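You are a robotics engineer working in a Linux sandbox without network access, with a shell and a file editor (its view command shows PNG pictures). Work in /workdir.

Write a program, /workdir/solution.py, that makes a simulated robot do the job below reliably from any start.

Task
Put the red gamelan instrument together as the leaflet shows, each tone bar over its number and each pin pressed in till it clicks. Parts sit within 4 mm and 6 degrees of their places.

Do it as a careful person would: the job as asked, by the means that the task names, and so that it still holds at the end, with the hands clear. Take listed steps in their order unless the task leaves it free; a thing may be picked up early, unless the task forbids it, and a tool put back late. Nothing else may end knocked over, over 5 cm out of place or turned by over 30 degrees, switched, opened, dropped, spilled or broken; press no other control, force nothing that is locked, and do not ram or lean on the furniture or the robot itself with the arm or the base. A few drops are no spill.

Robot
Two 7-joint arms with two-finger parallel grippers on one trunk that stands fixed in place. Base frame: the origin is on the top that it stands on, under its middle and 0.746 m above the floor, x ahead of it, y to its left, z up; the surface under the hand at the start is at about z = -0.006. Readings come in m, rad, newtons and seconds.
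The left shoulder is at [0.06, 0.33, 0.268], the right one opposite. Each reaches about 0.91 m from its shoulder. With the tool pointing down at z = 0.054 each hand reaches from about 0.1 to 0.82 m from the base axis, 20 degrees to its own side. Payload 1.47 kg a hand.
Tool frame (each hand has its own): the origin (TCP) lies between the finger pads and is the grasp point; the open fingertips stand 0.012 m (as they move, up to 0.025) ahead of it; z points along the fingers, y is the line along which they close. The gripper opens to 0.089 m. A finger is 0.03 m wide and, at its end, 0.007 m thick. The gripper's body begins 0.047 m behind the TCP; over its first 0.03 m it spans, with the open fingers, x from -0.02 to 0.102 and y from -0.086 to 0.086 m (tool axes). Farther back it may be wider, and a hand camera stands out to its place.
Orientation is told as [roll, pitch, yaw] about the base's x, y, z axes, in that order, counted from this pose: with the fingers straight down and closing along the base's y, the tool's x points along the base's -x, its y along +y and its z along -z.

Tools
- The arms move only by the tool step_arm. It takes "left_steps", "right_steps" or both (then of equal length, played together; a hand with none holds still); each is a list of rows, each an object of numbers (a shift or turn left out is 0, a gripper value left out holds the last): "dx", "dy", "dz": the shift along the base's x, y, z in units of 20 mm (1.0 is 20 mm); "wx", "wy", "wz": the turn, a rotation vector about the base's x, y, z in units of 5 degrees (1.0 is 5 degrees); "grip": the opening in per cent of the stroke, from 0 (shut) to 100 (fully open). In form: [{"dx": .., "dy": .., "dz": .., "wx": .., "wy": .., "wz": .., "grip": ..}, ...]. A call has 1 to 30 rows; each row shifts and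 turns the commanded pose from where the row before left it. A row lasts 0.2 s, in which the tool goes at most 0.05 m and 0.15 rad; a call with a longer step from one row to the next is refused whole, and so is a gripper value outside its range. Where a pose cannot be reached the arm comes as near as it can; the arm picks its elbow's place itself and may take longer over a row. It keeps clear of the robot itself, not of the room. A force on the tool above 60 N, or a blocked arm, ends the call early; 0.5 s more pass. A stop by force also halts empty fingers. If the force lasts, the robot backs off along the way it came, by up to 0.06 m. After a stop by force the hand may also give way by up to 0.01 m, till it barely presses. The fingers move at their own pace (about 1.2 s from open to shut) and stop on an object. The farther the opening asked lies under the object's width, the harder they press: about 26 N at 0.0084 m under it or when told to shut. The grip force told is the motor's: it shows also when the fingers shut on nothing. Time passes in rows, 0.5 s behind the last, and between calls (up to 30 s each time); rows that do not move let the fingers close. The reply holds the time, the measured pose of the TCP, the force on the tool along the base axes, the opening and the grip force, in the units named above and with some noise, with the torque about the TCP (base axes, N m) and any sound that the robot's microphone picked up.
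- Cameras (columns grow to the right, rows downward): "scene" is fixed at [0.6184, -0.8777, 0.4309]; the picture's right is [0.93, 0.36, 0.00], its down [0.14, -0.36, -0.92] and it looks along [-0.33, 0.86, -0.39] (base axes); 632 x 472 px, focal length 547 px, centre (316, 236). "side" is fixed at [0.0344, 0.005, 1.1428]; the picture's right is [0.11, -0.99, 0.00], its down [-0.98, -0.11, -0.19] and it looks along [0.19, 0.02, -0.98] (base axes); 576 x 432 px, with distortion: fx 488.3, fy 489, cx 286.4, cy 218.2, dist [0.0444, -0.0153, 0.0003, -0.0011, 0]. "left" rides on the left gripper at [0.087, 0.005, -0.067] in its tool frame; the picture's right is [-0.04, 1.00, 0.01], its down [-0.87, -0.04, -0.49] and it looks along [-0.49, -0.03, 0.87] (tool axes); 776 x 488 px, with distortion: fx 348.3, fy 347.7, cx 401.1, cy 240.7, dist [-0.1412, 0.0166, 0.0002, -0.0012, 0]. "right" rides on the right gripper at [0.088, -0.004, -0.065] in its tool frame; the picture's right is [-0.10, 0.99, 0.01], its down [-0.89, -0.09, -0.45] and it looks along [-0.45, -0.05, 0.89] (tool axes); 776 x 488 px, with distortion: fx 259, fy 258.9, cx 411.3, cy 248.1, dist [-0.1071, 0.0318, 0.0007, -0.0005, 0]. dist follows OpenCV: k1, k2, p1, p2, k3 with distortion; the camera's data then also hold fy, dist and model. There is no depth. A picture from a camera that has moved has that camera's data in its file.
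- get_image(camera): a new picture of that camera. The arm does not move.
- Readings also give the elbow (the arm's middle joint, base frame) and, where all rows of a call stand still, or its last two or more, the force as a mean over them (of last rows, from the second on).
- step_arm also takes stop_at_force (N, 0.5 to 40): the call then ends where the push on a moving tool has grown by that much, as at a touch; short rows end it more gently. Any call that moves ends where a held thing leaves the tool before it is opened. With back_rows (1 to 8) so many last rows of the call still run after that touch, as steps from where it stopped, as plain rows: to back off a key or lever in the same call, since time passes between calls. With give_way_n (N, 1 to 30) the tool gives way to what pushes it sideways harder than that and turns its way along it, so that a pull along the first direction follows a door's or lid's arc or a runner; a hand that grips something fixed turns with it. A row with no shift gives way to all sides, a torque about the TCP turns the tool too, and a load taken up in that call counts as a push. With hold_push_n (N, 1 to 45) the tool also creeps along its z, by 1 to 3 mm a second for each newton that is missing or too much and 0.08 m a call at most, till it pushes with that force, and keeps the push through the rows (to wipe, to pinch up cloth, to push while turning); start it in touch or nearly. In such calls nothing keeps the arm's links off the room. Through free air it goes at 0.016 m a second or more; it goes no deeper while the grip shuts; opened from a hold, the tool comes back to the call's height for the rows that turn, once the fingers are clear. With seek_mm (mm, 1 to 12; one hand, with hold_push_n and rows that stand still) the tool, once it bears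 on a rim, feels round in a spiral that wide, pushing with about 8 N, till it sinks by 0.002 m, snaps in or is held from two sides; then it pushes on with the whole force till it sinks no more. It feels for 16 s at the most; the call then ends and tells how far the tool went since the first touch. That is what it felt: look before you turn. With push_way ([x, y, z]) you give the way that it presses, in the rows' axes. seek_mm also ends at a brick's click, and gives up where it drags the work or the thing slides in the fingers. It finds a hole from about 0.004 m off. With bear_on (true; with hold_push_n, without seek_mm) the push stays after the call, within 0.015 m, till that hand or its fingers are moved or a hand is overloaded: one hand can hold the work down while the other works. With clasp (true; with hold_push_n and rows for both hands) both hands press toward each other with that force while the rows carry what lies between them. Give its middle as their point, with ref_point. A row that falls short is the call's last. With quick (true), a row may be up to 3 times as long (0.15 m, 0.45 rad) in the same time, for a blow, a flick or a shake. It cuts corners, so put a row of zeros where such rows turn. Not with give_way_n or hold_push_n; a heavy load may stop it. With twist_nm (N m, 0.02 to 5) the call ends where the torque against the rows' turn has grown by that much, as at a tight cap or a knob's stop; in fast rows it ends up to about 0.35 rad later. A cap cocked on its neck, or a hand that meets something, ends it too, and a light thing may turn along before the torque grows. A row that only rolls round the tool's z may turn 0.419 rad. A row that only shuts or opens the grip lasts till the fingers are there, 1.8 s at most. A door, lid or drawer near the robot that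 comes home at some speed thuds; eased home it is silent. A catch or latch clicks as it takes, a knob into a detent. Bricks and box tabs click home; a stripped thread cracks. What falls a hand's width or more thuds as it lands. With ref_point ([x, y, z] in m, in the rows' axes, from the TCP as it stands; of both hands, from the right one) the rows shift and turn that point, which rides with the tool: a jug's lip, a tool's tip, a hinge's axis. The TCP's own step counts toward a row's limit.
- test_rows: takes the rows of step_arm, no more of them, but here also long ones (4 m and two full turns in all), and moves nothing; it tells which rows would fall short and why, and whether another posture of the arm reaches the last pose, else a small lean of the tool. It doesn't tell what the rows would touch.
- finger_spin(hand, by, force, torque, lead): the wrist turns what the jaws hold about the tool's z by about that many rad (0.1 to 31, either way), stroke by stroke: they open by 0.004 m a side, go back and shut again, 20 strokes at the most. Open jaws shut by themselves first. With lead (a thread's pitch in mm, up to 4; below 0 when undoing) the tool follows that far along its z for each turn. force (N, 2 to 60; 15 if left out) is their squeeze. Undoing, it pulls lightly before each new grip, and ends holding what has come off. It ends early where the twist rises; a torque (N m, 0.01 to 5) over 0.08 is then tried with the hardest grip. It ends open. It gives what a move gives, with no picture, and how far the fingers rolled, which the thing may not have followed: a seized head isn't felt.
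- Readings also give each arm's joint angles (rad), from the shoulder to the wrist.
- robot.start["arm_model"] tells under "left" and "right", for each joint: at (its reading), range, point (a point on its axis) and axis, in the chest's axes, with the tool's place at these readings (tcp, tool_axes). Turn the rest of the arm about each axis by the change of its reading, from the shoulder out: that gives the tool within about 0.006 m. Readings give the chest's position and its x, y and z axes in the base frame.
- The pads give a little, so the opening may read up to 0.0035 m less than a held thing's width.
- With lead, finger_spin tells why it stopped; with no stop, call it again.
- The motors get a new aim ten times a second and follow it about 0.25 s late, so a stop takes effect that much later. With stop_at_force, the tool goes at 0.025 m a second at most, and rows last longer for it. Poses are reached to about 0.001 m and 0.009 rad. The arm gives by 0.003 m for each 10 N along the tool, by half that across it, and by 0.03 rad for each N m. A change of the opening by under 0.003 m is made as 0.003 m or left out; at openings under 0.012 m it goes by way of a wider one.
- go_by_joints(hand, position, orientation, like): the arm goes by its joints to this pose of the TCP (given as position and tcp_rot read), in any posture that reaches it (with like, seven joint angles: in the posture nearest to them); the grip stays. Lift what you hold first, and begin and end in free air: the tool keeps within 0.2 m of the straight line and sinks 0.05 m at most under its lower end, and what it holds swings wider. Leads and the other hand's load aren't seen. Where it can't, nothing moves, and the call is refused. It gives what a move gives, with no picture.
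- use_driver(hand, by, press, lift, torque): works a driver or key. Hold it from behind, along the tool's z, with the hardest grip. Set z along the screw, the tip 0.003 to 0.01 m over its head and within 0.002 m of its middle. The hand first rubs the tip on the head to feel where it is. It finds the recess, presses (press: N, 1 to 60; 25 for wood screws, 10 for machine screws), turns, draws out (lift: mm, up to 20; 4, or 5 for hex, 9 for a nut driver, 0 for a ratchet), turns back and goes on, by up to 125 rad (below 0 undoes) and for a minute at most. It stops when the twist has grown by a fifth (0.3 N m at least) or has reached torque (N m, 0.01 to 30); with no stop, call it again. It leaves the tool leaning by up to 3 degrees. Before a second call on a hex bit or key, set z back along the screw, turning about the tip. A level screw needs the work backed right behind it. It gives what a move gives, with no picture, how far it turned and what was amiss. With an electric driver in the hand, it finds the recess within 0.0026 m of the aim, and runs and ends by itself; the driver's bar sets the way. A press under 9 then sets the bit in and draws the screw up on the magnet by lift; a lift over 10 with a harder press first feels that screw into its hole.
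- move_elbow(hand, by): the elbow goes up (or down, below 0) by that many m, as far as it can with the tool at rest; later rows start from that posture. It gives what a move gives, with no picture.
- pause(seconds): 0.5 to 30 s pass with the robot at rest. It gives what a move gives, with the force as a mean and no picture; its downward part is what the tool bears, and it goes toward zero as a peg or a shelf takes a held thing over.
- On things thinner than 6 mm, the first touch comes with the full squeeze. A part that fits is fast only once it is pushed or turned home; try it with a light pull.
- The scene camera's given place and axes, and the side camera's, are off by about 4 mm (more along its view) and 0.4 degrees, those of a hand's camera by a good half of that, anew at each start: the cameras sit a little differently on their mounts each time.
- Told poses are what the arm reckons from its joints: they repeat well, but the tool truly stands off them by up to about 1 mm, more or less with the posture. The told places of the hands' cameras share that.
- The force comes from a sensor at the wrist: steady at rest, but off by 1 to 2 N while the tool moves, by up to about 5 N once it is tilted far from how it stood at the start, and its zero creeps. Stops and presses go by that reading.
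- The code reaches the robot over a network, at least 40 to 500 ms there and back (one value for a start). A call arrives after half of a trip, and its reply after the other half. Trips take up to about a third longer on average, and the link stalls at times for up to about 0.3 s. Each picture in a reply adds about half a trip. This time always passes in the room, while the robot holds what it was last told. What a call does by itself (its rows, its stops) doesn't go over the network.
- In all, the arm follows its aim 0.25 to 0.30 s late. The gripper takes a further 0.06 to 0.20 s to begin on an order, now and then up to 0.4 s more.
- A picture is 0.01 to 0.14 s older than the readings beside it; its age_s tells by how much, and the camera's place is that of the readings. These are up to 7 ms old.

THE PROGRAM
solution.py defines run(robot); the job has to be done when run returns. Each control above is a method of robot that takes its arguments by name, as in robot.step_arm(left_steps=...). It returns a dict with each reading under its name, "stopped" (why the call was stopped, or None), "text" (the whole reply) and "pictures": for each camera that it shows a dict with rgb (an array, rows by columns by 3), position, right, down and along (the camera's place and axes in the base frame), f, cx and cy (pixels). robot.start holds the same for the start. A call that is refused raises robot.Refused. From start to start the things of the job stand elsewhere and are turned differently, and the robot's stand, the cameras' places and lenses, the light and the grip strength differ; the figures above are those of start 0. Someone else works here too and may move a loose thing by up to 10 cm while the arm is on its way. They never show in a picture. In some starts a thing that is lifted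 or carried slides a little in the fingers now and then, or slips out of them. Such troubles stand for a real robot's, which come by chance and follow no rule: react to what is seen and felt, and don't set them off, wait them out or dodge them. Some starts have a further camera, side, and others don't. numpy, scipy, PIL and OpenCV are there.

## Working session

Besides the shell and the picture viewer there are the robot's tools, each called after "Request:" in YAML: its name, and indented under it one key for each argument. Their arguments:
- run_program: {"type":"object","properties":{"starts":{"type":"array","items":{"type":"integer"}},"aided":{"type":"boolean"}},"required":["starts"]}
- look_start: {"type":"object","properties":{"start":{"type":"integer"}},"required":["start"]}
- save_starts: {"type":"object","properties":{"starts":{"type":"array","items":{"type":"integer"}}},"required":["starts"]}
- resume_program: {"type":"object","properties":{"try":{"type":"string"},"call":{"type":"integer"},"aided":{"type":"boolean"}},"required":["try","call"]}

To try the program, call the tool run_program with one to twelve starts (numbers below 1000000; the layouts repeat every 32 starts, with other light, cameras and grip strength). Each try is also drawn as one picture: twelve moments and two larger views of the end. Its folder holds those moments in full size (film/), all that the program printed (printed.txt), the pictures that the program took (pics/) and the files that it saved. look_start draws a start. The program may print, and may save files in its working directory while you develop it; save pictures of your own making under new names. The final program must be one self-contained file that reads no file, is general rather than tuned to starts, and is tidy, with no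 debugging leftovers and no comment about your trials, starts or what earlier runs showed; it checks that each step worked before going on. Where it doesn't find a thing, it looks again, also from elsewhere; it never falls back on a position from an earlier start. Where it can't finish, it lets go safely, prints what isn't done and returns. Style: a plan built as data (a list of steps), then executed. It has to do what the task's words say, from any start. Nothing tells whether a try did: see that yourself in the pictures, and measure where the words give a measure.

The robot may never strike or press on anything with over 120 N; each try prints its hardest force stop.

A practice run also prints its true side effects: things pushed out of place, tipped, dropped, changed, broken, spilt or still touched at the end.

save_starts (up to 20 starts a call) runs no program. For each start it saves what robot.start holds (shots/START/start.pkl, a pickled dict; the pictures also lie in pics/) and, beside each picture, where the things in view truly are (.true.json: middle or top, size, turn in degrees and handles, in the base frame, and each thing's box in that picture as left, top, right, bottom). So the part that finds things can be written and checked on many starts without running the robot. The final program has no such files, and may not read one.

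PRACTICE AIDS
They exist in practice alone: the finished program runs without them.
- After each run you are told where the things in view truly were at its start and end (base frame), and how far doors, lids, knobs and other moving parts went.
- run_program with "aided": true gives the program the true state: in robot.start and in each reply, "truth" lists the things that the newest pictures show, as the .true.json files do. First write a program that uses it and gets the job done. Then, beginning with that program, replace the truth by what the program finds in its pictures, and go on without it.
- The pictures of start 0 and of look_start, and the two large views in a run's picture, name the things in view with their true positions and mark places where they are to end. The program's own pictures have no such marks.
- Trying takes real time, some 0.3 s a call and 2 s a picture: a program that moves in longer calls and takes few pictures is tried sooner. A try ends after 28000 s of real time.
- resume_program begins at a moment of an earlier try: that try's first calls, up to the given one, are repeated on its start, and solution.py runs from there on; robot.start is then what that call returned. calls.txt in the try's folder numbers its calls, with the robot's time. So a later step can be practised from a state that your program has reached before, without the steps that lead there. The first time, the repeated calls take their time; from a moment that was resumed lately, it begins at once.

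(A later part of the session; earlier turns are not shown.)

```bash
cd /workdir && cat src/80_planner.py src/90_job.py
```

```text
# --------------------------------------------------------------------------
# Choosing grasps and postures. Costs of NEVER or more rule an option out.
# --------------------------------------------------------------------------

NEVER, STANDOFF, LEAST_OPENING, COLUMN_BERTH = 1000.0, 0.05, 0.0125, 0.115
Way = namedtuple("Way", "cost hand grasp opening postures")
Goal = namedtuple("Goal", "cost tool postures")
Meeting = namedtuple("Meeting", "cost grasp postures")


def backed(tools, by):
    return tools @ pose(at=-by * EZ)


def lean(tools):
    return np.arccos(np.clip(-tools[..., 2, 2], -1, 1))


def eased(width, margin=0.004):
    """The opening that leaves a margin on each side of this width."""
    return np.clip(width + 2 * margin, LEAST_OPENING, STROKE)


def cheapest(options, default=None):
    return min(options, key=lambda option: option[0], default=default)


def hands_gap(*grasps):
    """The gap between two hands, each given by its pose and by the width that it grips."""
    hands = [(tool, eased(width, 0.006)) for tool, width in grasps]
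    gap = ball_gap(*(place_balls(tool, hand_balls(opening)[6:]) for tool, opening in hands))
    for (tool, opening), (other, other_opening) in itertools.permutations(hands):
        points = carry(inv(other) @ tool, hand_points(np.array([opening]))[0])
        gap = min(gap, *(Solid(corners).distance(points).min() for corners in hand_boxes(other_opening, 0)))
    return gap


class Planner:
    def __init__(self, body, room, stock):
        self.body, self.room, self.stock = body, room, stock
        self.misses, self.rests = [], []

    def crowding(self, tools, openings, part=None, clutter=None):
        """The cost of how near the hand comes to the table and to all things but the part."""
        points = carry(tools, hand_points(openings))
        middle, far = tools[:, :3, 3].mean(0), np.full((1, 3), FAR)

        def distance_to(parts):
            cloud = np.concatenate([far] + [other.points for other in parts if other is not part])
            return np.minimum(KDTree(cloud).query(points, distance_upper_bound=0.02)[0].min(1) - MM, FAR)

        arms = self.body.arms.values()
        solids = [solid for solid in self.room.fixtures + sum((arm.foot for arm in arms), []) if solid.distance(middle) < 0.14]
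        balls = [ball for ball in np.concatenate([MAST] + [arm.column for arm in arms]) if norm(ball[:3] - middle) < 0.16]
        fixed = np.min([distance_to(self.room.seated)] + [solid.distance(points).min(1) for solid in solids]
                       + [norm(points - ball[:3]).min(1) - ball[3] for ball in balls], 0)
        loose = distance_to(self.stock.believed)
        unsure = clutter.distance(points).min(1) if clutter else FAR
        floor = points[..., 2].min(1) - self.room.table_z
        return (NEVER * ((fixed < -MM) | (floor < 0.3 * MM)) + 4 * np.exp(-np.maximum(fixed, -MM) / 0.002)
                + 5 * np.exp(-loose / 0.0015) + 1.5 * np.exp(-np.maximum(unsure, -0.006) / 0.003))

    def descents(self, hand, tools, standoffs, load=None):
        """Postures for coming down by way of the standoffs to the tool poses, and their costs."""
        postures, good = self.body.reach(hand, [self.body.hover(standoffs, load), standoffs, tools], low=True)
        span = np.min([norm(tools[:, :2, 3] - arm.shoulder[:2]) for arm in self.body.arms.values()], 0)
        strain = 500 * np.maximum(COLUMN_BERTH - span, 0) + 4 * np.maximum(np.abs(postures[:, -1, 6]) - 2.4, 0)
        return postures, NEVER * ~good + 0.1 * self.body.effort(hand, postures) + 1.5 * lean(tools) + strain

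    def landing(self, hand, kind, tool_in_part, width, seat):
        """The best way for a hand that holds a part like this to bring it down on the seat."""
        tools = seat @ kind.spins @ tool_in_part
        tools = tools[lean(tools) <= max(lean(tools).min(), 0.6)]
        postures, costs = self.descents(hand, tools, shifted(tools, STANDOFF * EZ), Part(kind, inv(tool_in_part)))
        costs = costs + self.crowding(tools, np.full(len(tools), eased(width)))
        costs = costs + isinstance(kind, Pin) * np.abs(tools[:, :3, 0] @ self.room.trough[:3, 0])
        return Goal(costs.min(), tools[costs.argmin()], postures[costs.argmin()])

    def fittings(self, hand, kind, seat, square_to=EX):
        """The grasps, closing square to that line, with which the hand gets a part to the seat; each with its landing."""
        grasps = kind.grasps[kind.grasps["use"] == FIT]
        askew = np.abs(grasps["tool"][:, :3, 1] @ square_to)
        for grasp in sorted(grasps[askew < askew.min() + 0.01], key=lambda grasp: grasp["cost"]):
            goal = self.landing(hand, kind, grasp["tool"], grasp["width"], seat)
            if goal.cost < NEVER:
                yield grasp, goal

    def meeting(self, giver, kind, tool_in_part, width, seat):
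        """The grasp with which the other hand takes the part over, and both hands' postures for that."""
        body, taker = self.body, OTHER[giver]
        fittings = ((grasp, goal) for grasp, goal in self.fittings(taker, kind, seat, tool_in_part[:3, 1])
                    if hands_gap((tool_in_part, width), (grasp["tool"], grasp["width"])) > MM)
        places = box((0.3, 0.38), (-0.1, 0, 0.1), self.room.table_z + np.array([0.185, 0.22, 0.28]))
        turns, options = pose(Rotation.random(4000, body.random).as_matrix()), [(NEVER, Meeting(NEVER, None, None))]
        for grasp, goal in itertools.islice(fittings, 2):
            holds = {giver: tool_in_part, taker: grasp["tool"]}
            ease = sum((turns @ hold)[:, :3, 2] @ ((0.15, -0.6, -0.8) * SIDE[hand]) for hand, hold in holds.items())
            frames = shifted(top_few(turns, ease, 30)[:, None], places).reshape(-1, 4, 4)
            costs, postures = np.linspace(0, 0.5, len(frames)) + 10 * frames[:, 2, 3] + goal.cost, {}
            for hand, hold in holds.items():
                postures[hand], good = body.reach(hand, [backed(frames @ hold, STANDOFF), frames @ hold])
                costs += NEVER * ~good + 0.3 * body.effort(hand, postures[hand]) + 3 * (postures[hand][..., 5].min(1) < -0.2)
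            for hand in holds:
                links, other = body.bulk(hand, postures[hand][:, 1])[:, :13], body.bulk(OTHER[hand], postures[OTHER[hand]][:, 1])
                costs += NEVER * (ball_gap(links, other) < 0.02)
            postures = {hand: q[costs.argmin()] for hand, q in postures.items()}
            options.append((costs.min(), Meeting(grasp["cost"] + goal.cost, grasp, postures)))
        return cheapest(options)[1]

    def pickups(self, part, use, clutter):
        """The ways to pick the part up for that use, the best first."""
        grasps = part.kind.grasps[part.kind.grasps["use"] == use]
        grasps = np.repeat(grasps[lean(part.frame @ grasps["tool"]) < 0.8], 2)
        tools, snug = part.frame @ grasps["tool"], np.arange(len(grasps)) % 2
        openings = eased(grasps["width"], np.where(snug, 0.003, 0.006))
        costs, ways = grasps["cost"] + 0.4 * snug, []
        for miss in self.misses:
            turned = np.minimum(angle_between(tools, miss), angle_between(tools, miss @ HALF_TURN))
            costs += 2.5 * np.exp(-(norm(tools[:, :3, 3] - miss[:3, 3]) / 0.015) ** 2 - (turned / 0.4) ** 2)
        for batch in np.array_split(np.argsort(costs + 1.5 * lean(tools)), len(costs) // 400 + 1):
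            bound = min([way.cost + 5 * (use == FIT) + 0.5 for way in ways], default=NEVER)
            if len(batch) and costs[batch].min() < bound:
                costs[batch] += self.crowding(tools[batch], openings[batch], part, clutter)
            batch = batch[costs[batch] < bound]
            for hand in HANDS if len(batch) else []:
                postures, extra = self.descents(hand, tools[batch], backed(tools[batch], STANDOFF))
                ways += [Way(costs[k] + more, hand, grasps[k], openings[k], q) for k, more, q in zip(batch, extra, postures) if more < NEVER]
        return sorted(ways, key=lambda way: way.cost)

    def choose(self, part, seat, clutter):
        """The best way to pick the part up so that it gets to the seat, or at least to a better place."""
        best, uses = Way(NEVER, *[None] * 4), [(FIT, 0, 120), (PASS, 0.5, 6)] * (seat is not None)
        shifts = len(self.rests) * any(norm(rest - part.centre) < 0.09 for rest in self.rests)
        for use, trouble, tries in [*uses, (SHIFT, part.kind.shift_cost + 3 * shifts, 1)]:
            patience = dict.fromkeys(HANDS, tries)
            for way in self.pickups(part, use, clutter) if trouble < best.cost else []:
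                cost, hold = way.cost + trouble, (way.hand, part.kind, way.grasp["tool"], way.grasp["width"], seat)
                if cost < best.cost and patience[way.hand] > 0:
                    onward = 0 if use == SHIFT else (self.landing if use == FIT else self.meeting)(*hold).cost
                    patience[way.hand] -= 1 if onward >= NEVER else 6
                    if onward < NEVER:
                        best = cheapest([best, way._replace(cost=cost + min(onward, 4))])
        return best

    def resting_place(self, hand, load, attitude):
        """Where to set a load down, with the tool in that attitude: on the bare table, in reach of both hands."""
        tips = hand_points(np.array([self.body.opening(hand)]))[0]
        lowest = carry(pose(attitude), np.concatenate([load.points, tips]))[:, 2].min()
        tools = level_poses(np.arange(0.1, 0.7, 0.02), np.arange(-0.7, 0.7, 0.025), self.room.table_z - lowest, range(0, 360, 20))
        tools = tools @ pose(attitude)
        footprint = np.concatenate([load.points[::len(load.points) // 30], box((-0.02, 0.02), (-0.035, 0, 0.035), [0.02])])
        room = self.stock.elbow_room(carry(tools, footprint)).min(1)
        spans = np.array([norm(tools[:, :2, 3] - arm.shoulder[:2]) for arm in self.body.arms.values()])
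        costs = 0.08 / (room + MM) + 2 * spans.max(0) + np.minimum(60 * np.maximum(np.abs(spans - 0.46) - 0.21, 0), 4).sum(0)
        costs += NEVER * ((room < 0.004) | (np.abs(spans[HANDS.index(hand)] - 0.46) > 0.26))
        for shunned in [MAST[5], *self.rests]:
            costs += 3 * np.exp(-(norm(tools[:, :2, 3] - shunned[:2]) / 0.1) ** 2)
        best = np.argsort(costs)[np.unique(np.geomspace(200, 8000, 1500).astype(int)) - 200]
        postures, extra = self.descents(hand, tools[best], shifted(tools[best], STANDOFF * EZ), load)
        costs = costs[best] + extra
        return Goal(costs.min(), tools[best][costs.argmin()], postures[costs.argmin()])


# --------------------------------------------------------------------------
# The job
# --------------------------------------------------------------------------

Step = namedtuple("Step", "task kind seat entry engaged push pinned", defaults=[None])
LIGHT_TOUCH, TOUCH, FIRM_PUSH, ATTEMPTS = 4.0, 6.0, 50.0, 12
PECKS = np.array([(0, 0), (0, 0), (3, 0), (-3, 0), (1.5, 2.7), (-1.5, -2.7), (-1.5, 2.7), (1.5, -2.7), (6, 0), (-6, 0), (9, 0), (-9, 0)]) * MM


def build_plan(scale):
    """The leaflet's steps.

    A seat is told in the trough's frame. A part enters at entry above it, is led in with the force push,
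    and may be let go once it is lower than engaged. A pin goes through the bar of the step pinned, and is
    then pressed till it clicks.
    """
    bars = []
    bars += [Bar(scale, index, bars) for index in range(7)]
    pin, scroll, mallet = Pin(scale), Scroll(scale), Mallet(scale)
    laying = [Step(f"lay {bar.name} over its number", bar, pose(at=(x, 0, 0.008)), 0.019, 0.004, 4) for bar, x in zip(bars, BAR_X)]
    pinning = [Step(f"press in the pin of {step.kind.name}", pin, pose(UPRIGHT, (x, -y, 0.022)), 0.032, PIN_ENGAGED, 8, step)
               for step, x, y in zip(laying, BAR_X, BAR_HOLE_Y)]
    return [*laying, *pinning,
            Step("fit the left scroll", scroll, pose(UPRIGHT, -MORTISE_X * EX), 0.022, 0.007, 10),
            Step("fit the right scroll", scroll, HALF_TURN @ pose(UPRIGHT, -MORTISE_X * EX), 0.022, 0.007, 10),
            Step("lay the mallet in its cradles", mallet, pose(turn(EZ, -np.pi / 2), (-0.008, -0.108, -0.0205)), 0.014, 0.009, 4)]


class Job:
    def __init__(self, robot):
        self.room = Room()
        self.body = Body(robot, self.room)
        self.stock = Stock(self.body, self.room)
        self.planner = Planner(self.body, self.room, self.stock)
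        self.attitudes, self.attempts, self.begun = dict.fromkeys(HANDS, TOOL_DOWN), Counter(), set()

    def creep(self, hand, goal, force=TOUCH, speed=0.025):
        """Moves toward the goal till the hand feels that force; returns how far short it stays."""
        self.body.glide(hand, goal, speed, stop_at_force=force)
        return norm(self.body.tool(hand)[:3, 3] - goal[:3, 3])

    def measure_load(self, hand, view):
        """Finds how the load lies between the pads, along which it may have slid or turned."""
        load, tool = self.body.loads[hand], self.body.tool(hand)
        shape, pads = load.kind.shape, tool @ pose(at=0.018 * EZ)
        x, z, pitch = combos(np.arange(-12, 13, 2) * MM, np.arange(-6, 11, 2) * MM, np.arange(-32, 33, 4) * DEGREE)
        slips = pose(turn(EY, pitch), np.c_[x, 0 * x, z]) @ inv(pads) @ tool @ load.frame
        doubts = 0.3 * np.tanh(norm(np.c_[2 * x, z, 0.04 * pitch]) / 0.01)
        held = slips[np.argmax(shape.match([view], pads @ slips, 0.002) - doubts)]
        twist, share = fit_edges([view], lambda twist, _: shape.edges(pads @ nudge(twist) @ held, view.eye), shape.paint.tint,
                                 (0.002, 0.0004, 0.002, 0.002, 0.02, 0.003), (8, 5, 3))
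        if share < 0.3:
            raise Setback(f"the {load.kind.name} has turned in the fingers")
        load.frame = inv(tool) @ pads @ nudge(twist) @ held

    def take_hold(self, hand, part):
        """Notes the part as the hand's load; the pads have centred it and set it square."""
        kind, tool = part.kind, self.body.tool(hand)
        held, pads = inv(tool) @ part.frame, pose(at=0.018 * EZ)
        across = unit(held[1, :3] * [1, 0, 1]) if kind.shape.is_round else np.round(held[1, :3])
        across = held[:3, :3] @ across
        if across[1] > 0.97:
            held = pads @ nudge(np.r_[0, 0, 0, np.cross(across, EY)]) @ inv(pads) @ held
        points = carry(held, kind.points)
        y = points[(np.abs(points[:, 0]) < FINGER_HALF) & (points[:, 2] < tip_reach(self.body.opening(hand))), 1]
        self.body.loads[hand] = Part(kind, shifted(held, -(y.min() + y.max()) / 2 * EY) if len(y) else held)

    def pick_up(self, part, way, clutter):
        body, hand, tool = self.body, way.hand, part.frame @ way.grasp["tool"]
        self.planner.misses.append(tool)
        body.travel(hand, way.postures)
        body.grip(hand, way.opening)
        if self.creep(hand, backed(tool, STANDOFF)) > 0.005:
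            raise Setback(f"the hand met something above the {part.kind.name}")
        view = body.look(hand)
        sight = np.linspace(part.points[::5], view.eye, 30)
        in_sight = view.sees(sight[0]) & (clutter.distance(sight[2:]) > 0.003).all(0)
        if in_sight.mean() > 0.6 and not part.kind.shows(view, part.frame):
            raise Setback(f"the {part.kind.name} is no longer where it was")
        if self.creep(hand, tool, LIGHT_TOUCH) > 0.004 or body.grip(hand, 0) < EMPTY:
            self.creep(hand, backed(body.tool(hand), STANDOFF), 20)
            raise Setback(f"the fingers did not get hold of the {part.kind.name}")
        self.stock.loose.remove(part)
        self.take_hold(hand, part)
        self.attitudes[hand] = tool[:3, :3]
        if self.creep(hand, shifted(body.tool(hand), 0.03 * EZ), 40) > 0.015:
            self.stock.loose.append(self.let_go(hand, -STANDOFF * tool[:3, 2]))
            raise Setback(f"the {part.kind.name} does not come free")
        body.rise(hand)
        self.planner.misses.pop()

    def let_go(self, hand, away):
        """Opens the fingers a little and draws them back by that shift; returns the part as it was left."""
        body = self.body
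        load, tool, body.loads[hand] = body.loads[hand], body.tool(hand), None
        body.grip(hand, eased(body.opening(hand), 0.005))
        self.creep(hand, shifted(body.tool(hand), away), 20)
        return Part(load.kind, tool @ load.frame)

    def set_down(self, hand):
        goal = self.planner.resting_place(hand, self.body.loads[hand], self.attitudes[hand])
        if goal.cost >= NEVER:
            raise Setback("there is no free place on the table")
        self.planner.rests.append(goal.tool[:3, 3])
        self.body.travel(hand, goal.postures)
        if self.creep(hand, shifted(goal.tool, 0.01 * EZ)) < 0.005:
            self.creep(hand, shifted(goal.tool, -0.04 * EZ), 3, 0.01)
        self.stock.loose.append(self.let_go(hand, 0.03 * EZ))

    def hand_over(self, giver, seat):
        body, taker, load = self.body, OTHER[giver], self.body.loads[giver]
        cost, grasp, postures = self.planner.meeting(giver, load.kind, inv(load.frame), body.opening(giver), seat)
        if cost >= NEVER:
            raise Setback(f"the {load.kind.name} cannot be handed over as it is held")
        body.travel(giver, postures[giver][::-1])
        body.rise(taker)
        body.grip(taker, eased(grasp["width"], 0.006))
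        body.follow(taker, body.route(taker, postures[taker][0], True))
        tool = body.tool(giver) @ load.frame @ grasp["tool"]
        body.move(taker, backed(tool, 0.03), 0.05)
        if self.creep(taker, tool, LIGHT_TOUCH) < 0.003:
            with suppress(Slip):
                body.grip(taker, 0)
        if abs(body.opening(taker) - grasp["width"]) > 0.005:
            body.grip(taker, eased(grasp["width"], 0.006))
            self.creep(taker, backed(body.tool(taker), STANDOFF), 20)
            raise Setback(f"the {taker} hand did not get hold of the {load.kind.name}")
        self.take_hold(taker, Part(load.kind, tool @ inv(grasp["tool"])))
        self.attitudes[taker] = TOOL_DOWN
        self.let_go(giver, -STANDOFF * body.tool(giver)[:3, 2])
        return taker

    def lift(self, kind, seat, reluctance):
        """Picks up a part of this kind, for the seat or, with none, to shift it; returns the way it was taken.

        If another kind of part lies over it, that one is picked up instead, to be shifted.
        """
        parts, views = self.stock.seek(kind, reluctance)
        clutters = {part: Clutter(self.room, part, views, self.stock.overviews) for part in parts}
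        ways = {part: self.planner.choose(part, seat, clutter) for part, clutter in clutters.items()}
        part, way = min(ways.items(), key=lambda option: option[1].cost)
        if seat is not None and way.cost > kind.shift_cost + 6:
            for other in self.stock.believed:
                if other.kind not in kind.family and KDTree(other.points[:, :2]).query(part.points[:, :2])[0].min() < 0.012:
                    return self.lift(other.kind, None, lambda rival: 10 * norm(rival.centre - other.centre))
        if way.cost >= NEVER:
            self.planner.misses.append(part.frame)
            raise Setback(f"the fingers cannot get at the {kind.name}")
        self.pick_up(part, way, clutters[part])
        return way

    def fetch(self, kind, seat):
        """Gets a part of this kind into a hand, held ready for the seat; returns the hand."""
        def reluctance(part):
            missed = sum(norm(miss[:3, 3] - part.centre) < 0.05 for miss in self.planner.misses)
            return 0.3 * missed - 0.3 * norm(part.centre - seat[:3, 3]) - (not part.views)

        for _ in range(4):
            way = self.lift(kind, seat, reluctance)
            if way.grasp["use"] != SHIFT:
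                return way.hand if way.grasp["use"] == FIT else self.hand_over(way.hand, seat)
            self.set_down(way.hand)
        raise Setback(f"no {kind.name} could be fetched")

    def hole_offset(self, laying, view):
        """How far the hole of a bar that is to be pinned lies off its socket."""
        bar, seat = laying.kind, self.room.place(laying.seat)
        seen = bar.seen_near([view], seat)
        return np.zeros(3) if seen is None else carry(seen - seat, -bar.hole_y * EY) * [1, 1, 0]

    def lead_in(self, hand, step, bottom):
        """Pushes a load that has entered on, each time from where the hand has given way to; returns how far short it stays."""
        mark, engaged = step.entry * self.room.scale - 0.002, step.engaged * self.room.scale
        while engaged <= (short := self.body.tool(hand)[2, 3] - bottom) < mark:
            self.creep(hand, shifted(self.body.tool(hand), -(short + 0.005) * EZ), step.push, 0.012)
            mark = short - MM
        return short

    def insert(self, hand, step):
        """Lowers the load into its seat, feeling round if it is blocked; a pin draws its bar into line on the way."""
        body, room, load = self.body, self.room, self.body.loads[hand]
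        goal = self.planner.landing(hand, load.kind, inv(load.frame), body.opening(hand), room.place(step.seat))
        if goal.cost >= NEVER:
            raise Setback(f"the {load.kind.name} cannot be fitted as it is held")
        seat, entry = goal.tool @ load.frame, step.entry * room.scale * EZ
        body.travel(hand, goal.postures)
        self.begun.add(step.task)
        for peck in PECKS:
            self.creep(hand, shifted(seat @ inv(load.frame), entry + 0.018 * EZ))
            view = body.look(hand)
            if isinstance(load.kind, Bar):
                self.measure_load(hand, view)
            view.block([Solid(carry(body.tool(hand), load.corners))])
            seen = room.trough_drift([view]) @ seat
            if norm(seen[:3, 3] - seat[:3, 3]) > 0.005:
                raise Setback("the trough has moved")
            tool = (seen if isinstance(load.kind, Bar) else seat) @ inv(load.frame)
            tool = shifted(tool, unit(tool[:3, :2] @ peck * [1, 1, 0]) * norm(peck))
            stops = [entry + 0.005 * EZ, entry - 0.008 * EZ]
            if step.pinned:
                stops = [*(stops + self.hole_offset(step.pinned, view)), entry - 0.009 * EZ]
            for stop in stops:
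                if body.glide(hand, shifted(tool, stop), 0.012, stop_at_force=LIGHT_TOUCH):
                    break
            short = self.lead_in(hand, step, tool[2, 3])
            if short < step.engaged * room.scale:
                return
            body.move(hand, shifted(body.tool(hand), entry + (0.012 - min(short, entry[2])) * EZ), 0.04)
        raise Setback(f"the {load.kind.name} does not go in")

    def go_over(self, step):
        """Brings an empty hand over the step's seat; returns the hand."""
        options = [(goal.cost, hand, goal.postures) for hand in HANDS
                   for _, goal in self.planner.fittings(hand, step.kind, self.room.place(step.seat))]
        if not options:
            raise NoWay("neither hand gets over the place")
        _, hand, postures = cheapest(options)
        self.body.travel(hand, postures)
        return hand

    def press(self, hand, step):
        """Presses a pin home with the shut fingertips, in small steps that make up for the arm's giving way."""
        body, pin = self.body, Part(step.kind, self.room.place(step.seat))
        top = pose(body.tool(hand)[:3, :3], [*pin.frame[:2, 3], pin.points[:, 2].max()])
        home = backed(top, tip_reach(0) - carry(inv(top), pin.points)[:, 2].min())
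        body.grip(hand, 0)
        self.creep(hand, shifted(home, 0.024 * EZ))
        self.creep(hand, shifted(home, -0.008 * EZ), 3, 0.008)
        pushed = np.zeros(6)
        for _ in range(30):
            miss, force = twist_between(body.tool(hand), home), body.force(hand)
            play = 0.005 if "snap" in body.heard else 0.0025 if force[2] > FIRM_PUSH else 0
            if play or not -0.022 < miss[2] < 0.004:
                break
            push = np.r_[0.9 * miss[:2] + 0.0003 * force[:2], -0.003, 0.9 * miss[3:]]
            pushed += push
            if body.step(hand, push, 0.008):
                pushed[:] = 0
        body.step(hand, np.r_[0.012 * EZ, 0, 0, 0] - pushed, 0.06)
        if abs(miss[2]) >= play:
            raise Setback("the pin did not click home")

    def carry_out(self, step):
        """Does one step; if an earlier try got to the seat, it first looks at what that try has left."""
        body, room, stock = self.body, self.room, self.stock
        body.heard, again = "", step.task in self.begun
        if again and stock.inspect(step):
            if step.pinned:
                self.press(self.go_over(step), step)
        elif again and step.pinned and not stock.inspect(step.pinned):
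            stock.loose.append(Part(step.pinned.kind, room.place(room.fitted.pop(step.pinned.task).seat)))
            raise Setback(f"{step.pinned.kind.name} has left its place")
        else:
            hand = self.fetch(step.kind, room.place(step.seat))
            self.insert(hand, step)
            stock.loose.append(self.let_go(hand, -0.035 * body.tool(hand)[:3, 2]))
            if step.pinned:
                self.press(hand, step)
            body.rise(hand)
            if not (step.pinned or (isinstance(step.kind, Bar) and stock.sits(step, [body.look(hand)])) or stock.inspect(step)):
                raise Setback(f"the {step.kind.name} is not seen in its place")
        room.fitted[step.task], self.planner.rests = step, []
        stock.loose = [part for part in stock.loose if part.kind is not step.kind or norm(part.centre - room.seated[-1].centre) > 0.025]

    def recover(self):
        """Empties the hands and lifts them clear; what has slipped out is expected below."""
        body = self.body
        for hand, load in body.loads.items():
            body.loads[hand] = None
            if load and body.grip(hand, 0) < EMPTY:
                frame = body.tool(hand) @ load.frame
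                self.stock.loose.append(Part(load.kind, shifted(frame, (self.room.table_z + 0.02 - frame[2, 3]) * EZ)))
            elif load:
                body.loads[hand] = load
                self.set_down(hand)
            body.rise(hand)

    def withdraw(self):
        for hand in HANDS:
            self.body.park(hand)

    def attempt(self, task, action, *arguments):
        """Tries the action once, starting with empty hands; tells whether it worked."""
        try:
            self.recover()
            action(*arguments)
        except Setback as setback:
            print(f"Trying to {task}: {setback}")
            self.attempts[task] += setback.attempts
            return False
        return True

    def persist(self, task, action):
        return any(self.attempt(task, action) for _ in range(ATTEMPTS))

    def execute(self, plan):
        """Takes the steps in their order, as far as it gets."""
        while (to_do := [step for step in plan if step.task not in self.room.fitted]) and self.attempts[to_do[0].task] < ATTEMPTS:
            self.attempt(to_do[0].task, self.carry_out, to_do[0])
        if not self.persist("take the hands away", self.withdraw):
            print("Not done: take the hands away")
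        print("Not done: " + "; ".join(step.task for step in to_do) if to_do else "The instrument is complete.")


def run(robot):
    job = Job(robot)
    if not job.persist("measure the room", job.stock.measure_room):
        print("Not done: the trough was not found, so nothing is fitted.")
        return
    plan = build_plan(job.room.scale)
    for kind, count in Counter(step.kind.family[0] for step in plan).items():
        job.stock.take_stock(kind, job.stock.overviews, 3 + 3 * count)
    job.execute(plan)
```

```bash
cd /workdir && cat src/40_kinds.py
```

```text
# --------------------------------------------------------------------------
# The kinds of parts: how they look, lie and are held. Each has its length along y.
# --------------------------------------------------------------------------

UPRIGHT, HALF_TURN = turn(EX, np.pi / 2), pose(turn(EZ, np.pi))
LEVEL = np.array([1, 1, 0, 0, 0, 1])
FIT, PASS, SHIFT = range(3)
GRASP = np.dtype([("use", int), ("tool", float, (4, 4)), ("width", float), ("cost", float)])
BLACK = Paint((-0.5, -1.2, -1.1), (0, -0.33, -0.12), (1.25, 0.17, 0.3))
STEEL = Paint((2.0, -1.7, 2.2), (1.25, -0.28, -0.1), (FAR, 0.12, 0.32))
GOLD = Paint((1.2, 1.8, -1.0), (1.25, -0.15, 0.2), (FAR, 0.48, FAR))
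HOLE = Paint((-1.0, -1.0, 0.5))
JADE = Paint((-1.8, 6.0, -4.2), (0, -FAR, 0.22), (FAR, -0.3, FAR))
CURL = Paint((3.0, 0, 0), (1.25, -0.45, 0.25), (FAR, 0.15, FAR))
WOOD = Paint((2.0, 0, -1.2), (1.15, -0.05, 0.33), (FAR, 0.4, FAR))
BROWN = Paint((3.0, -4.8, 1.4), (1.05, 0.27, 0.2), (1.65, 0.75, FAR), middling=True)


def spun_points(profile, step):
    """Points on the body that the half profile (radius, y) sweeps about y."""
    rim = np.unique(outline(profile, step, closed=False).reshape(-1, 3), axis=0)
    return carry(pose(turn(EY, around(8))), rim).reshape(-1, 3)


def drawn_points(segments, half, layers):
    """Points on the body that is the outline drawn out along z."""
    rim = segments[:, 0]
    face = np.concatenate([rim, rim.mean(0) + 0.66 * (rim - rim.mean(0)), rim.mean(0) + 0.33 * (rim - rim.mean(0))])
    return np.concatenate([face + z * EZ for z in np.linspace(-half, half, layers)])


def both_sides(profile, step, paint, depth, bulge):
    """The two pieces of a round shape that a half profile gives; seen aslant, its ends bulge."""
    right = outline(profile, step, closed=False)
    return [(side, paint, depth, bulge * np.sqrt(np.max(side[..., 0] ** 2) - side[..., 0] ** 2), True)
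            for side in (right, right[::-1, ::-1] * [-1, 1, 1])]


def spots(view, paint, size, z, wanted):
    """Where, at height z, the picture shows spots of that paint and size; the clearest first."""
    sigma = max(0.35 * size * view.focal[0] / (view.eye[2] - z), 1.0)
    value = view.log @ paint.tint.astype(np.float32)
    response = cv2.GaussianBlur(value, (0, 0), 0.6 * sigma) - cv2.GaussianBlur(value, (0, 0), 1.6 * sigma)
    response = cv2.GaussianBlur(np.clip(response, 0, 0.8) * paint.suits(view.log), (0, 0), 0.6 * sigma)
    peaks = (response == ndimage.maximum_filter(response, int(2 * sigma + 4))) & (response > 0.06)
    points = view.at_height(np.argwhere(peaks)[:, ::-1], z)
    keep = wanted(points) & view.sees(points)
    return top_few(points[keep], response[peaks][keep], 40)


class Part:
    """A part as it was last seen."""

    def __init__(self, kind, frame, score=1.0, views=()):
        self.kind, self.frame, self.score, self.views = kind, frame, score, views

    @property
    def points(self):
        return carry(self.frame, self.kind.points)

    @property
    def corners(self):
        return carry(self.frame, box(*zip(self.kind.points.min(0), self.kind.points.max(0))))

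    @property
    def centre(self):
        return carry(self.frame, self.kind.shape.centre)


def clearest(parts):
    return max(parts, key=lambda part: part.score)


class Kind:
    """What all kinds share: a clue leads to poses, which are tried against several views.

    A clue is (paint, size, poses about the spot); heights are those that a spot may have. A match
    that scores enough is worth a closer look; one that scores sure is believed.
    A grasp is of use to FIT the part, to PASS it to the other hand, or just to SHIFT it.
    """
    view_count, view_spread, heart, spins, shift_cost = 4, 0.1, np.zeros(3), pose()[None], 8

    def __init__(self, scale):
        self.scale, self.family = scale, [self]

    def pinches(self, use, y, depth, x=(0,), roll=(0,), yaw=(0,), tilt=(0,), slide=(0,), toll=0):
        """Grasps that come from +z and close along x, but for these mm and degrees; first values are best."""
        lists = y, depth, x, roll, yaw, tilt, slide
        y, depth, x, roll, yaw, tilt, slide = values = np.array(combos(*lists), float)
        cost = toll + np.array([0.03, 0.25, 0.03, 0, 0.003, 0.005, 0.06]) @ np.abs(values - values[:, :1])
        rot = turn(EY, roll * DEGREE) @ turn(EZ, yaw * DEGREE) @ turn(EX, tilt * DEGREE) @ axes(-EZ, EY)
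        tips = pose(rot, np.c_[x, y, 0 * x] * MM * self.scale) @ pose(at=np.c_[slide, 0 * x, depth] * MM * self.scale)
        tips = np.concatenate([tips, tips @ HALF_TURN])
        local = carry(inv(tips), self.points)
        between_pads = (np.abs(local[..., 0]) < FINGER_HALF + 0.0015) & (local[..., 2] < 0.002)
        low, high = local[..., 1].min(1, where=between_pads, initial=FAR), local[..., 1].max(1, where=between_pads, initial=-FAR)
        grasps = np.zeros(len(tips), GRASP)
        grasps["use"], grasps["cost"], grasps["width"] = use, np.tile(cost, 2), np.clip(high - low, 0, STROKE)
        grasps["tool"] = tips @ pose(at=np.c_[0 * low, (low + high) / 2, -tip_reach(grasps["width"])])
        return grasps[(high > low) & (high - low < STROKE - 0.01)]

    def guesses(self, views, table_z, wanted):
        """For each spot, the poses that suit its own picture best, at each height that it may have."""
        heights = table_z + self.scale * np.array(self.heights)
        for view, (paint, size, rests) in itertools.product(views, self.clues):
            for spot in spots(view, paint, size, heights[0], wanted):
                frames = shifted(rests, spot)
                scores = self.rough.match([view], frames, self.slack)
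                if scores.max() > 0.6 * self.enough:
                    ways = (heights - heights[0])[:, None] * (view.eye - spot) / (view.eye - spot)[2]
                    yield shifted(top_few(frames, scores, 4)[:, None], ways).reshape(-1, 4, 4)

    def find(self, views, table_z, wanted, tries, others=(), again=()):
        """The parts in the wanted region, besides those others; some may have been found again already."""
        leads, found, kept = [], [*others, *again], list(others)
        for frames in self.guesses(views, table_z, wanted):
            near = best_views(views, carry(frames[0], self.shape.middles), self.view_count)
            above = carry(frames, self.shape.middles)[..., 2].min(1) > table_z - 0.005
            scores = self.rough.match(near, frames, self.slack) * above
            leads.append((scores.max(), top_few(frames, scores, 3), near))
        for _, frames, near in sorted(leads, key=lambda lead: -lead[0]):
            rivals = [part.score for part in found if near and self.same(frames[0], part.frame, near)]
            if near and len(found) < tries + len(others) + len(again) and len(rivals) < 2 and max(rivals, default=0) < 0.65:
                found.append(self.polish(near, frames))
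        found = [part.kind.settle(part, table_z) for part in found[len(others):] if part.score > self.enough]
        for part in sorted(found, key=lambda part: -part.score):
            rests = -0.005 < part.points[:, 2].min() - table_z < 0.09
            if rests and not any(self.same(part.frame, other.frame, part.views) for other in kept):
                kept.append(part)
        return kept[len(others):]

    def settle(self, part, table_z):
        """The part laid level and, if it is about that low, on the table, provided that its pictures agree."""
        upward = np.abs(part.frame[2, :3]) == np.abs(part.frame[2, :3]).max()
        up = part.frame[:3, :3] @ (upward * np.sign(part.frame[2, :3]))
        frame = pose(turn(unit(np.cross(up, EZ)), np.arccos(min(up[2], 1))), part.centre) @ shifted(part.frame, -part.centre)
        gap = carry(frame, self.points)[:, 2].min() - table_z
        lies = abs(gap) < 0.007
        spread = np.r_[np.where(upward & lies, 1e-5, 0.003), np.where(upward, 0.1, 1e-5)]
        frame, _ = self.shape.fit(part.views, shifted(frame, -gap * lies * EZ), spread)
        score = self.shape.match(part.views, frame, 0.002)
        agrees = score > part.score - (0.1 if lies or up[2] > 0.99 else 0.02)
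        return Part(self, frame, max(score, part.score), part.views) if agrees else part

    def seen_near(self, views, frame):
        """Where the views show a part that should have this pose, slid on the level; None if they don't."""
        frames, _ = self.shape.climb(views, np.array([frame] * 3), np.geomspace(0.008, 0.002, 8), LEVEL)
        upward = np.abs(frame[2, :3]) > 0.7
        spread = np.r_[np.where(upward, 0.0003, 0.001), np.where(upward, 0.02, 0.003)]
        fits = [self.shape.fit(views, start, spread, (6, 4, 3, 2)) for start in (frame, *frames)]
        seen, share = max(fits, key=lambda fit: fit[1] + 0.15 * (fit is fits[0]))
        return seen if share > 0.4 else None

    def sits(self, views, seat):
        seen = self.seen_near(views, seat)
        return seen is not None and norm(carry(seen - seat, self.points)).max() < 0.0045

    def shows(self, view, frame):
        """Whether this one close view shows the part in about that pose."""
        fitted, share = self.shape.fit([view], frame, [0.0003] * 3 + [0.003] * 3, (6, 4, 3))
        return share > 0.35 or self.shape.match([view], np.array([fitted, frame]), 0.003).max() > 0.3

    def polish(self, views, frames):
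        frames, scores = self.shape.climb(views, frames, np.geomspace(1.2 * self.slack, 0.002, 7))
        frame, _ = self.shape.fit(views, frames[scores.argmax()], [0.003] * 3 + [0.1] * 3, (3, 2, 2))
        if self.shape.is_round:
            frame = pose(axes(frame[:3, 1], EZ + 1e-6)[:, [1, 2, 0]], frame[:3, 3])
        return Part(self, frame, self.shape.match(views, frame, 0.002), views)

    def same(self, a, b, views):
        """Whether the two poses cover each other in so many views that they are one thing."""
        a, b = carry(a, self.heart), carry(b, self.heart)
        return np.mean([norm(np.cross(a - b, unit(a - view.eye))) < self.apart for view in views]) > 0.4


class Bar(Kind):
    """The frame lies in the middle; the number reads with +y as its top."""
    heights = (0.025, 0.004, 0.045, 0.063)
    slack, enough, sure, apart = 0.004, 0.35, 0.55, 0.025
    NUMBERS = [[(-5, 7), (1, 11), (1, -10), (-5, -10), (7, -10)],
               [(-6, 7), (-2, 10.5), (3, 10), (6, 6), (4, 1), (-4, -6), (-6, -10), (7, -10)],
               [(-6, 7), (-1, 10.5), (5, 8), (5, 3), (-1, 0.5), (6, -3), (6, -7), (0, -10), (-6, -7)],
               [(8, -5), (-8, -5), (3, 11), (3.5, -11)],
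               [(6, 10.5), (-4, 10.5), (-5, 1), (1, 3), (6, 0), (6, -6), (0, -10), (-6, -7)],
               [(5, 8), (0, 10.5), (-5, 6), (-6, -3), (-2, -10), (4, -9), (6, -4), (3, 2), (-5, 0)],
               [(-7, 10.5), (6, 10.5), (0, -1), (-2, -11)]]

    def __init__(self, scale, index, family):
        self.name, self.scale, self.family = f"tone bar {index + 1}", scale, family
        self.hole_y, half = scale * BAR_HOLE_Y[index], BAR_HOLE_Y[index] + 0.026
        side, end = (outline(line, 0.013, closed=False) for line in ([(0.019, -half), (0.019, half)], [(-0.019, -half), (0.019, -half)]))
        pieces = [(side, GOLD, 0.008, 0.004, False), (end, GOLD, 0.008, 0.004, False),
                  (circle(0.004, 6) - BAR_HOLE_Y[index] * EY, HOLE, 0.004, 0.004, False)]
        pieces += [(segments * [-1, -1, 1], *rest) for segments, *rest in pieces]
        self.shape, self.rough = Shape(pieces, scale), Shape(pieces[:4], scale)
        self.points = scale * drawn_points(rectangle(0.019, half, 0.004), 0.004, 2)
        self.clues = [(HOLE, 0.008, pose(turn(EZ, around(72))) @ pose(at=self.hole_y * EY))]
        self.number = scale * (outline(np.array(self.NUMBERS[index]) * MM, MM, closed=False).mean(1) + 0.004 * EZ)
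        self.grasps = np.concatenate(
            [self.pinches(use, y=(0, -11, 11, -22, 22, -33, 33, -44, 44), depth=(4.5, 3)) for use in (FIT, SHIFT)]
            + [self.pinches(use, y=side * np.array([10, 0, 20, -10]), depth=(depth, depth - 1.5), tilt=[side * tilt], toll=4)
               for use in (FIT, SHIFT) for side in (1, -1) for tilt, depth in ((15, 0.5), (28, -3), (40, -6.5))]
            + [self.pinches(SHIFT, y=(-42, 42), depth=[6], roll=(-15, 15, -25, 25), tilt=(0, -15, 15, -30, 30), toll=6)])

    def polish(self, views, frames):
        """Tells the bars apart by their length, counted from the hole that gave the clue."""
        frame = top_few(*self.rough.climb(views, frames, [self.slack] * 3), 1)[0]
        trials = [(bar, frame @ pose(at=(bar.hole_y - self.hole_y) * EY)) for bar in self.family]
        trials.sort(key=lambda trial: -trial[0].shape.match(views, trial[1], self.slack))
        part = clearest([Kind.polish(bar, views, frame[None]) for bar, frame in trials[:3]])
        part.frame = max((part.frame, part.frame @ HALF_TURN), key=lambda f: part.kind.ink(views, f))
        return part

    def ink(self, views, frame):
        """How much ink lies along the strokes of the number."""
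        strokes = carry(frame, self.number)
        return -sum(view.colour(strokes)[:, :2].mean() for view in views if view.sees(frame[:3, 3]))


class Pin(Kind):
    """The frame lies in the middle of the head; the shaft points along -y."""
    name = "pin"
    heights = (0.0075, 0.018, 0.03, 0.042, 0.063, 0.075, 0.095)
    slack, enough, sure, apart = 0.003, 0.35, 0.58, 0.009
    spins, shift_cost = pose(turn(EY, around(24))), 5.5
    HEAD = np.array([(2.5, -8), (6, -8), (7.5, -8), (7.5, 4), (6.6, 5.2), (4.5, 8), (0, 8)]) * MM
    SHAFT = np.array([(0.6, -42), (2.5, -37), (2.5, -8)]) * MM

    def __init__(self, scale):
        super().__init__(scale)
        dark = 0.9 * self.HEAD
        pieces = [*both_sides(dark[:4], 0.004, BLACK, 0.005, 1.06), *both_sides(dark[3:], 0.006, BLACK, 0.005, 0.95),
                  *both_sides(self.SHAFT, 0.006, STEEL, 0.0025, 0)]
        self.shape = self.rough = Shape(pieces, scale, True, 0.3, STEEL, lambda head, up: 0.6 * head ** 3 * (up > 0.97))
        self.points = scale * spun_points(np.concatenate([self.SHAFT, self.HEAD[1:]]), 0.003)
        lying = pose(turn(EZ, around(48)))
        leaning = [pose(turn(EZ, around(count)) @ turn(EX, slope * DEGREE)) for count, slope in ((24, -40), (16, 35), (12, 65), (1, 90), (1, -90))]
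        self.clues = [(BLACK, 0.015, np.concatenate([lying, *leaning])),
                      (STEEL, 0.005, np.concatenate([lying @ pose(at=y * EY) for y in np.arange(0.012, 0.04, 0.005)]))]
        slides = 0, -5, 5, -10, 10, -13, 13, -17, 17
        self.grasps = np.concatenate([
            *(self.pinches(FIT, y=[0], depth=[5.5 - abs(tilt) / 30], roll=range(0, 180, 15), tilt=[tilt - 90],
                           slide=[0.3 * tilt], toll=abs(tilt) / 60) for tilt in (0, 15, -15, 30, -30)),
            self.pinches(PASS, y=(-28, -33, -39, -44), depth=(6.5, 4.5, 3), roll=(0, -10, 10, -20, 20, -30, 30), tilt=(0, -12, 12, 25)),
            *(self.pinches(use, y=(-35, -40), depth=np.array([6, 4.5]) / np.cos(tilt * DEGREE), yaw=yaws, tilt=[tilt], slide=[15.5], toll=2)
              for tilt in (35, 44) for use, yaws in ((PASS, [0]), (SHIFT, (20, -20, 40, -40)))),
            self.pinches(PASS, y=[-36], depth=(12, 6), roll=range(0, 360, 30), tilt=(45, 65, 90), toll=1),
            self.pinches(SHIFT, y=[-2], depth=(6, 4, 2.5), roll=(0, -14, 14), tilt=(0, -15, 15, -30, 30, -42, 42, -60), slide=slides),
            self.pinches(SHIFT, y=[-8], depth=(6, 4, 2.5), roll=(0, -14, 14, -26, 26), yaw=(20, -20, 45, -45), slide=slides, toll=0.3),
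            self.pinches(SHIFT, y=[-17], depth=(6, 4, 2.5), roll=(0, -14, 14, -26, 26, -38, 38), yaw=(90, 75, 105), slide=slides[:7], toll=1)])
        self.grasps = self.grasps[(self.grasps["use"] != PASS) | (self.grasps["width"] < 0.008)]

    def sits(self, views, seat):
        """A pin need not be pressed home yet."""
        frames, scores = self.shape.climb(views, shifted(seat, box([0], [0], (0, 0.007, 0.014))), [0.002] * 4)
        return scores.max() > self.enough and norm(frames[scores.argmax(), :3, 3] - seat[:3, 3]) < PIN_ENGAGED * self.scale


class Scroll(Kind):
    """The frame lies in the middle of the shoulder; the tenon points along -y, the head leans to -x."""
    name = "scroll"
    heights, view_count, heart = (0.035, 0.021, 0.05, 0.065), 6, np.array([-0.01, 0.034, 0])
    slack, enough, sure, apart, view_spread = 0.006, 0.23, 0.42, 0.03, 0.16
    BODY = np.array([(14, 0), (14, 19), (5.5, 34), (4, 40), (3, 56), (-1, 63), (-10, 70.5), (-16, 71.5),
                     (-26, 69.5), (-31, 67), (-37, 56), (-39, 47), (-34, 28), (-21, 13), (-16.5, 0)]) * MM
    TENON = np.array([(-8.8, -1), (-8.8, -18), (-6.8, -22), (6.8, -22), (8.8, -18), (8.8, -1)]) * MM
    EYE = np.array([-18.7, 50.6, 0]) * MM

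    def __init__(self, scale):
        super().__init__(scale)
        angle = np.linspace(1, 11.35 ** 1.6, 18) ** (1 / 1.6)
        curl = (2.55 + angle[:, None] * 5 / np.pi) * heading(angle)[:, :2] + self.EYE[:2] / MM
        line = outline(np.concatenate([curl, [(-1.2, 5)]]) * MM, 0.009, closed=False)
        edge = 0.0009 * unit(np.cross(line[:, 1] - line[:, 0], EZ))[:, None]
        pieces = [(outline(self.BODY, 0.009, closed=False), JADE, 0.008, 0.02, True),
                  (outline(self.TENON, 0.006), WOOD, 0.006, 0.0137, True),
                  (np.concatenate([line + edge, (line - edge)[:, ::-1]]), CURL, 0.0009, 0.02, False)]
        self.shape, self.rough = (Shape(some, scale, False, 1, WOOD, lambda body, up: 0.9 * body * (up > 0.7)) for some in (pieces, pieces[:2]))
        self.points = scale * np.concatenate([drawn_points(outline(self.BODY, 0.004), 0.02, 9),
                                              drawn_points(outline(self.TENON, 0.004), 0.0137, 6)])
        flips = turn(EX, np.array([0, np.pi]))
        tips = np.concatenate([flips, UPRIGHT @ turn(EZ, np.array([0, 62, -45, -105]) * DEGREE)])
        rests, whirls = (pose((turn(EZ, around(24))[:, None] @ turns).reshape(-1, 3, 3)) for turns in (tips, flips))
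        self.clues = [(JADE, 0.05, rests @ pose(at=-self.heart))]
        self.tumbles = pose(at=self.heart) @ pose(Rotation.random(1200, 0).as_matrix()) @ pose(at=-self.heart)
        self.whirls = pose(at=scale * self.EYE) @ whirls @ pose(at=-scale * self.EYE)
        self.grasps = np.concatenate([
            self.pinches(FIT, x=[-12], y=[55], depth=(12, 7), roll=[90], tilt=(-90, -72, -108, -55, -125)),
            self.pinches(PASS, y=(-20, -24), depth=(12, 7, 2), roll=(0, 90, 180, 270), tilt=(0, 15, 30)),
            self.pinches(PASS, y=[-27], depth=(4, 0), roll=(0, 90, 180, 270), tilt=[-20], toll=1.5),
            self.pinches(SHIFT, x=[-15], y=(48, 56), depth=(8, 0), roll=(0, 180, 20, 160, 200, 340),
                         yaw=(0, -30, 30, -60, 60), tilt=(0, -20, 20, -38, 38)),
            self.pinches(SHIFT, x=[-12], y=(38, 50), depth=(4, -4), roll=[90], tilt=range(-180, 180, 20))])
        self.grasps = self.grasps[(self.grasps["use"] != PASS) | (self.grasps["width"] < 0.028 * scale)]

    def shows(self, view, frame):
        """Seen edge on, a scroll has little outline to go by; then its colour tells."""
        points = carry(frame, self.points[self.points[:, 1] > 0.005] * 0.85 + 0.15 * self.heart)
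        return super().shows(view, frame) or np.mean(JADE.suits(view.colour(points)) + ~view.sees(points) > 0.5) > 0.6

    def polish(self, views, frames):
        """A scroll may lean any way, and looks much alike when whirled about its round head: all such turns are tried."""
        hits = [super().polish(views, frames)]
        frames, scores = self.rough.climb(views, frames, [self.slack] * 4)
        frame = frames[scores.argmax()]
        for turns in (self.tumbles, self.whirls, self.tumbles, self.whirls):
            if scores.max() > 0.3 and clearest(hits).score < 0.7:
                frames = top_few(frame @ turns, self.rough.match(views, frame @ turns, 1.3 * self.slack), 24)
                frames, _ = self.rough.climb(views, frames, np.geomspace(1.3, 0.6, 5) * self.slack)
                frames = top_few(*self.shape.climb(views, frames, [0.6 * self.slack]), 4)
                hits += [Kind.polish(self, views, frame[None]) for frame in frames]
                frame = clearest(hits).frame
        return clearest(hits)


class Mallet(Kind):
    """The frame lies in the middle; the head is at +y."""
    name = "mallet"
    heights = (0.022, 0.017, 0.028, 0.036)
    slack, enough, sure, apart, spins = 0.005, 0.35, 0.5, 0.05, pose(turn(EY, around(36)))
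    HANDLE = np.array([(0, -90), (6.5, -89), (6.5, 65)]) * MM
    HEAD = np.array([(6.5, 65), (12, 65), (17.5, 73), (17.5, 82), (12, 90), (0, 90)]) * MM

    def __init__(self, scale):
        super().__init__(scale)
        pieces = both_sides(self.HANDLE, 0.014, BROWN, 0.005, 1) + both_sides(self.HEAD, 0.007, WOOD, 0.008, 0.75)
        self.shape = self.rough = Shape(pieces, scale, True)
        self.points = scale * spun_points(np.concatenate([self.HANDLE, self.HEAD[1:]]), 0.004)
        self.clues = [(WOOD, 0.028, pose(turn(EZ, around(90))) @ pose(at=-0.0775 * scale * EY))]
        self.grasps = np.concatenate([self.pinches(FIT, y=(14, 8, 2), depth=(7, 5), roll=(0, -10, 10, -20, 20)),
                                      self.pinches(SHIFT, y=(30, 44, 0, -25), depth=(6, 4), roll=(0, -20, 20, -35, 35),
                                                   tilt=(0, -20, 20, -35, 35))])

    def sits(self, views, seat):
        """The cradles leave the mallet free lengthwise, so that is measured closely."""
        part = self.polish(views, seat[None])
        miss = carry(part.frame - seat, box([0], (-0.04, 0.04), [0]))
        return part.score > self.enough and norm(miss).max() < 0.005 and abs(miss[0] @ seat[:3, 1]) < 0.0023
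```

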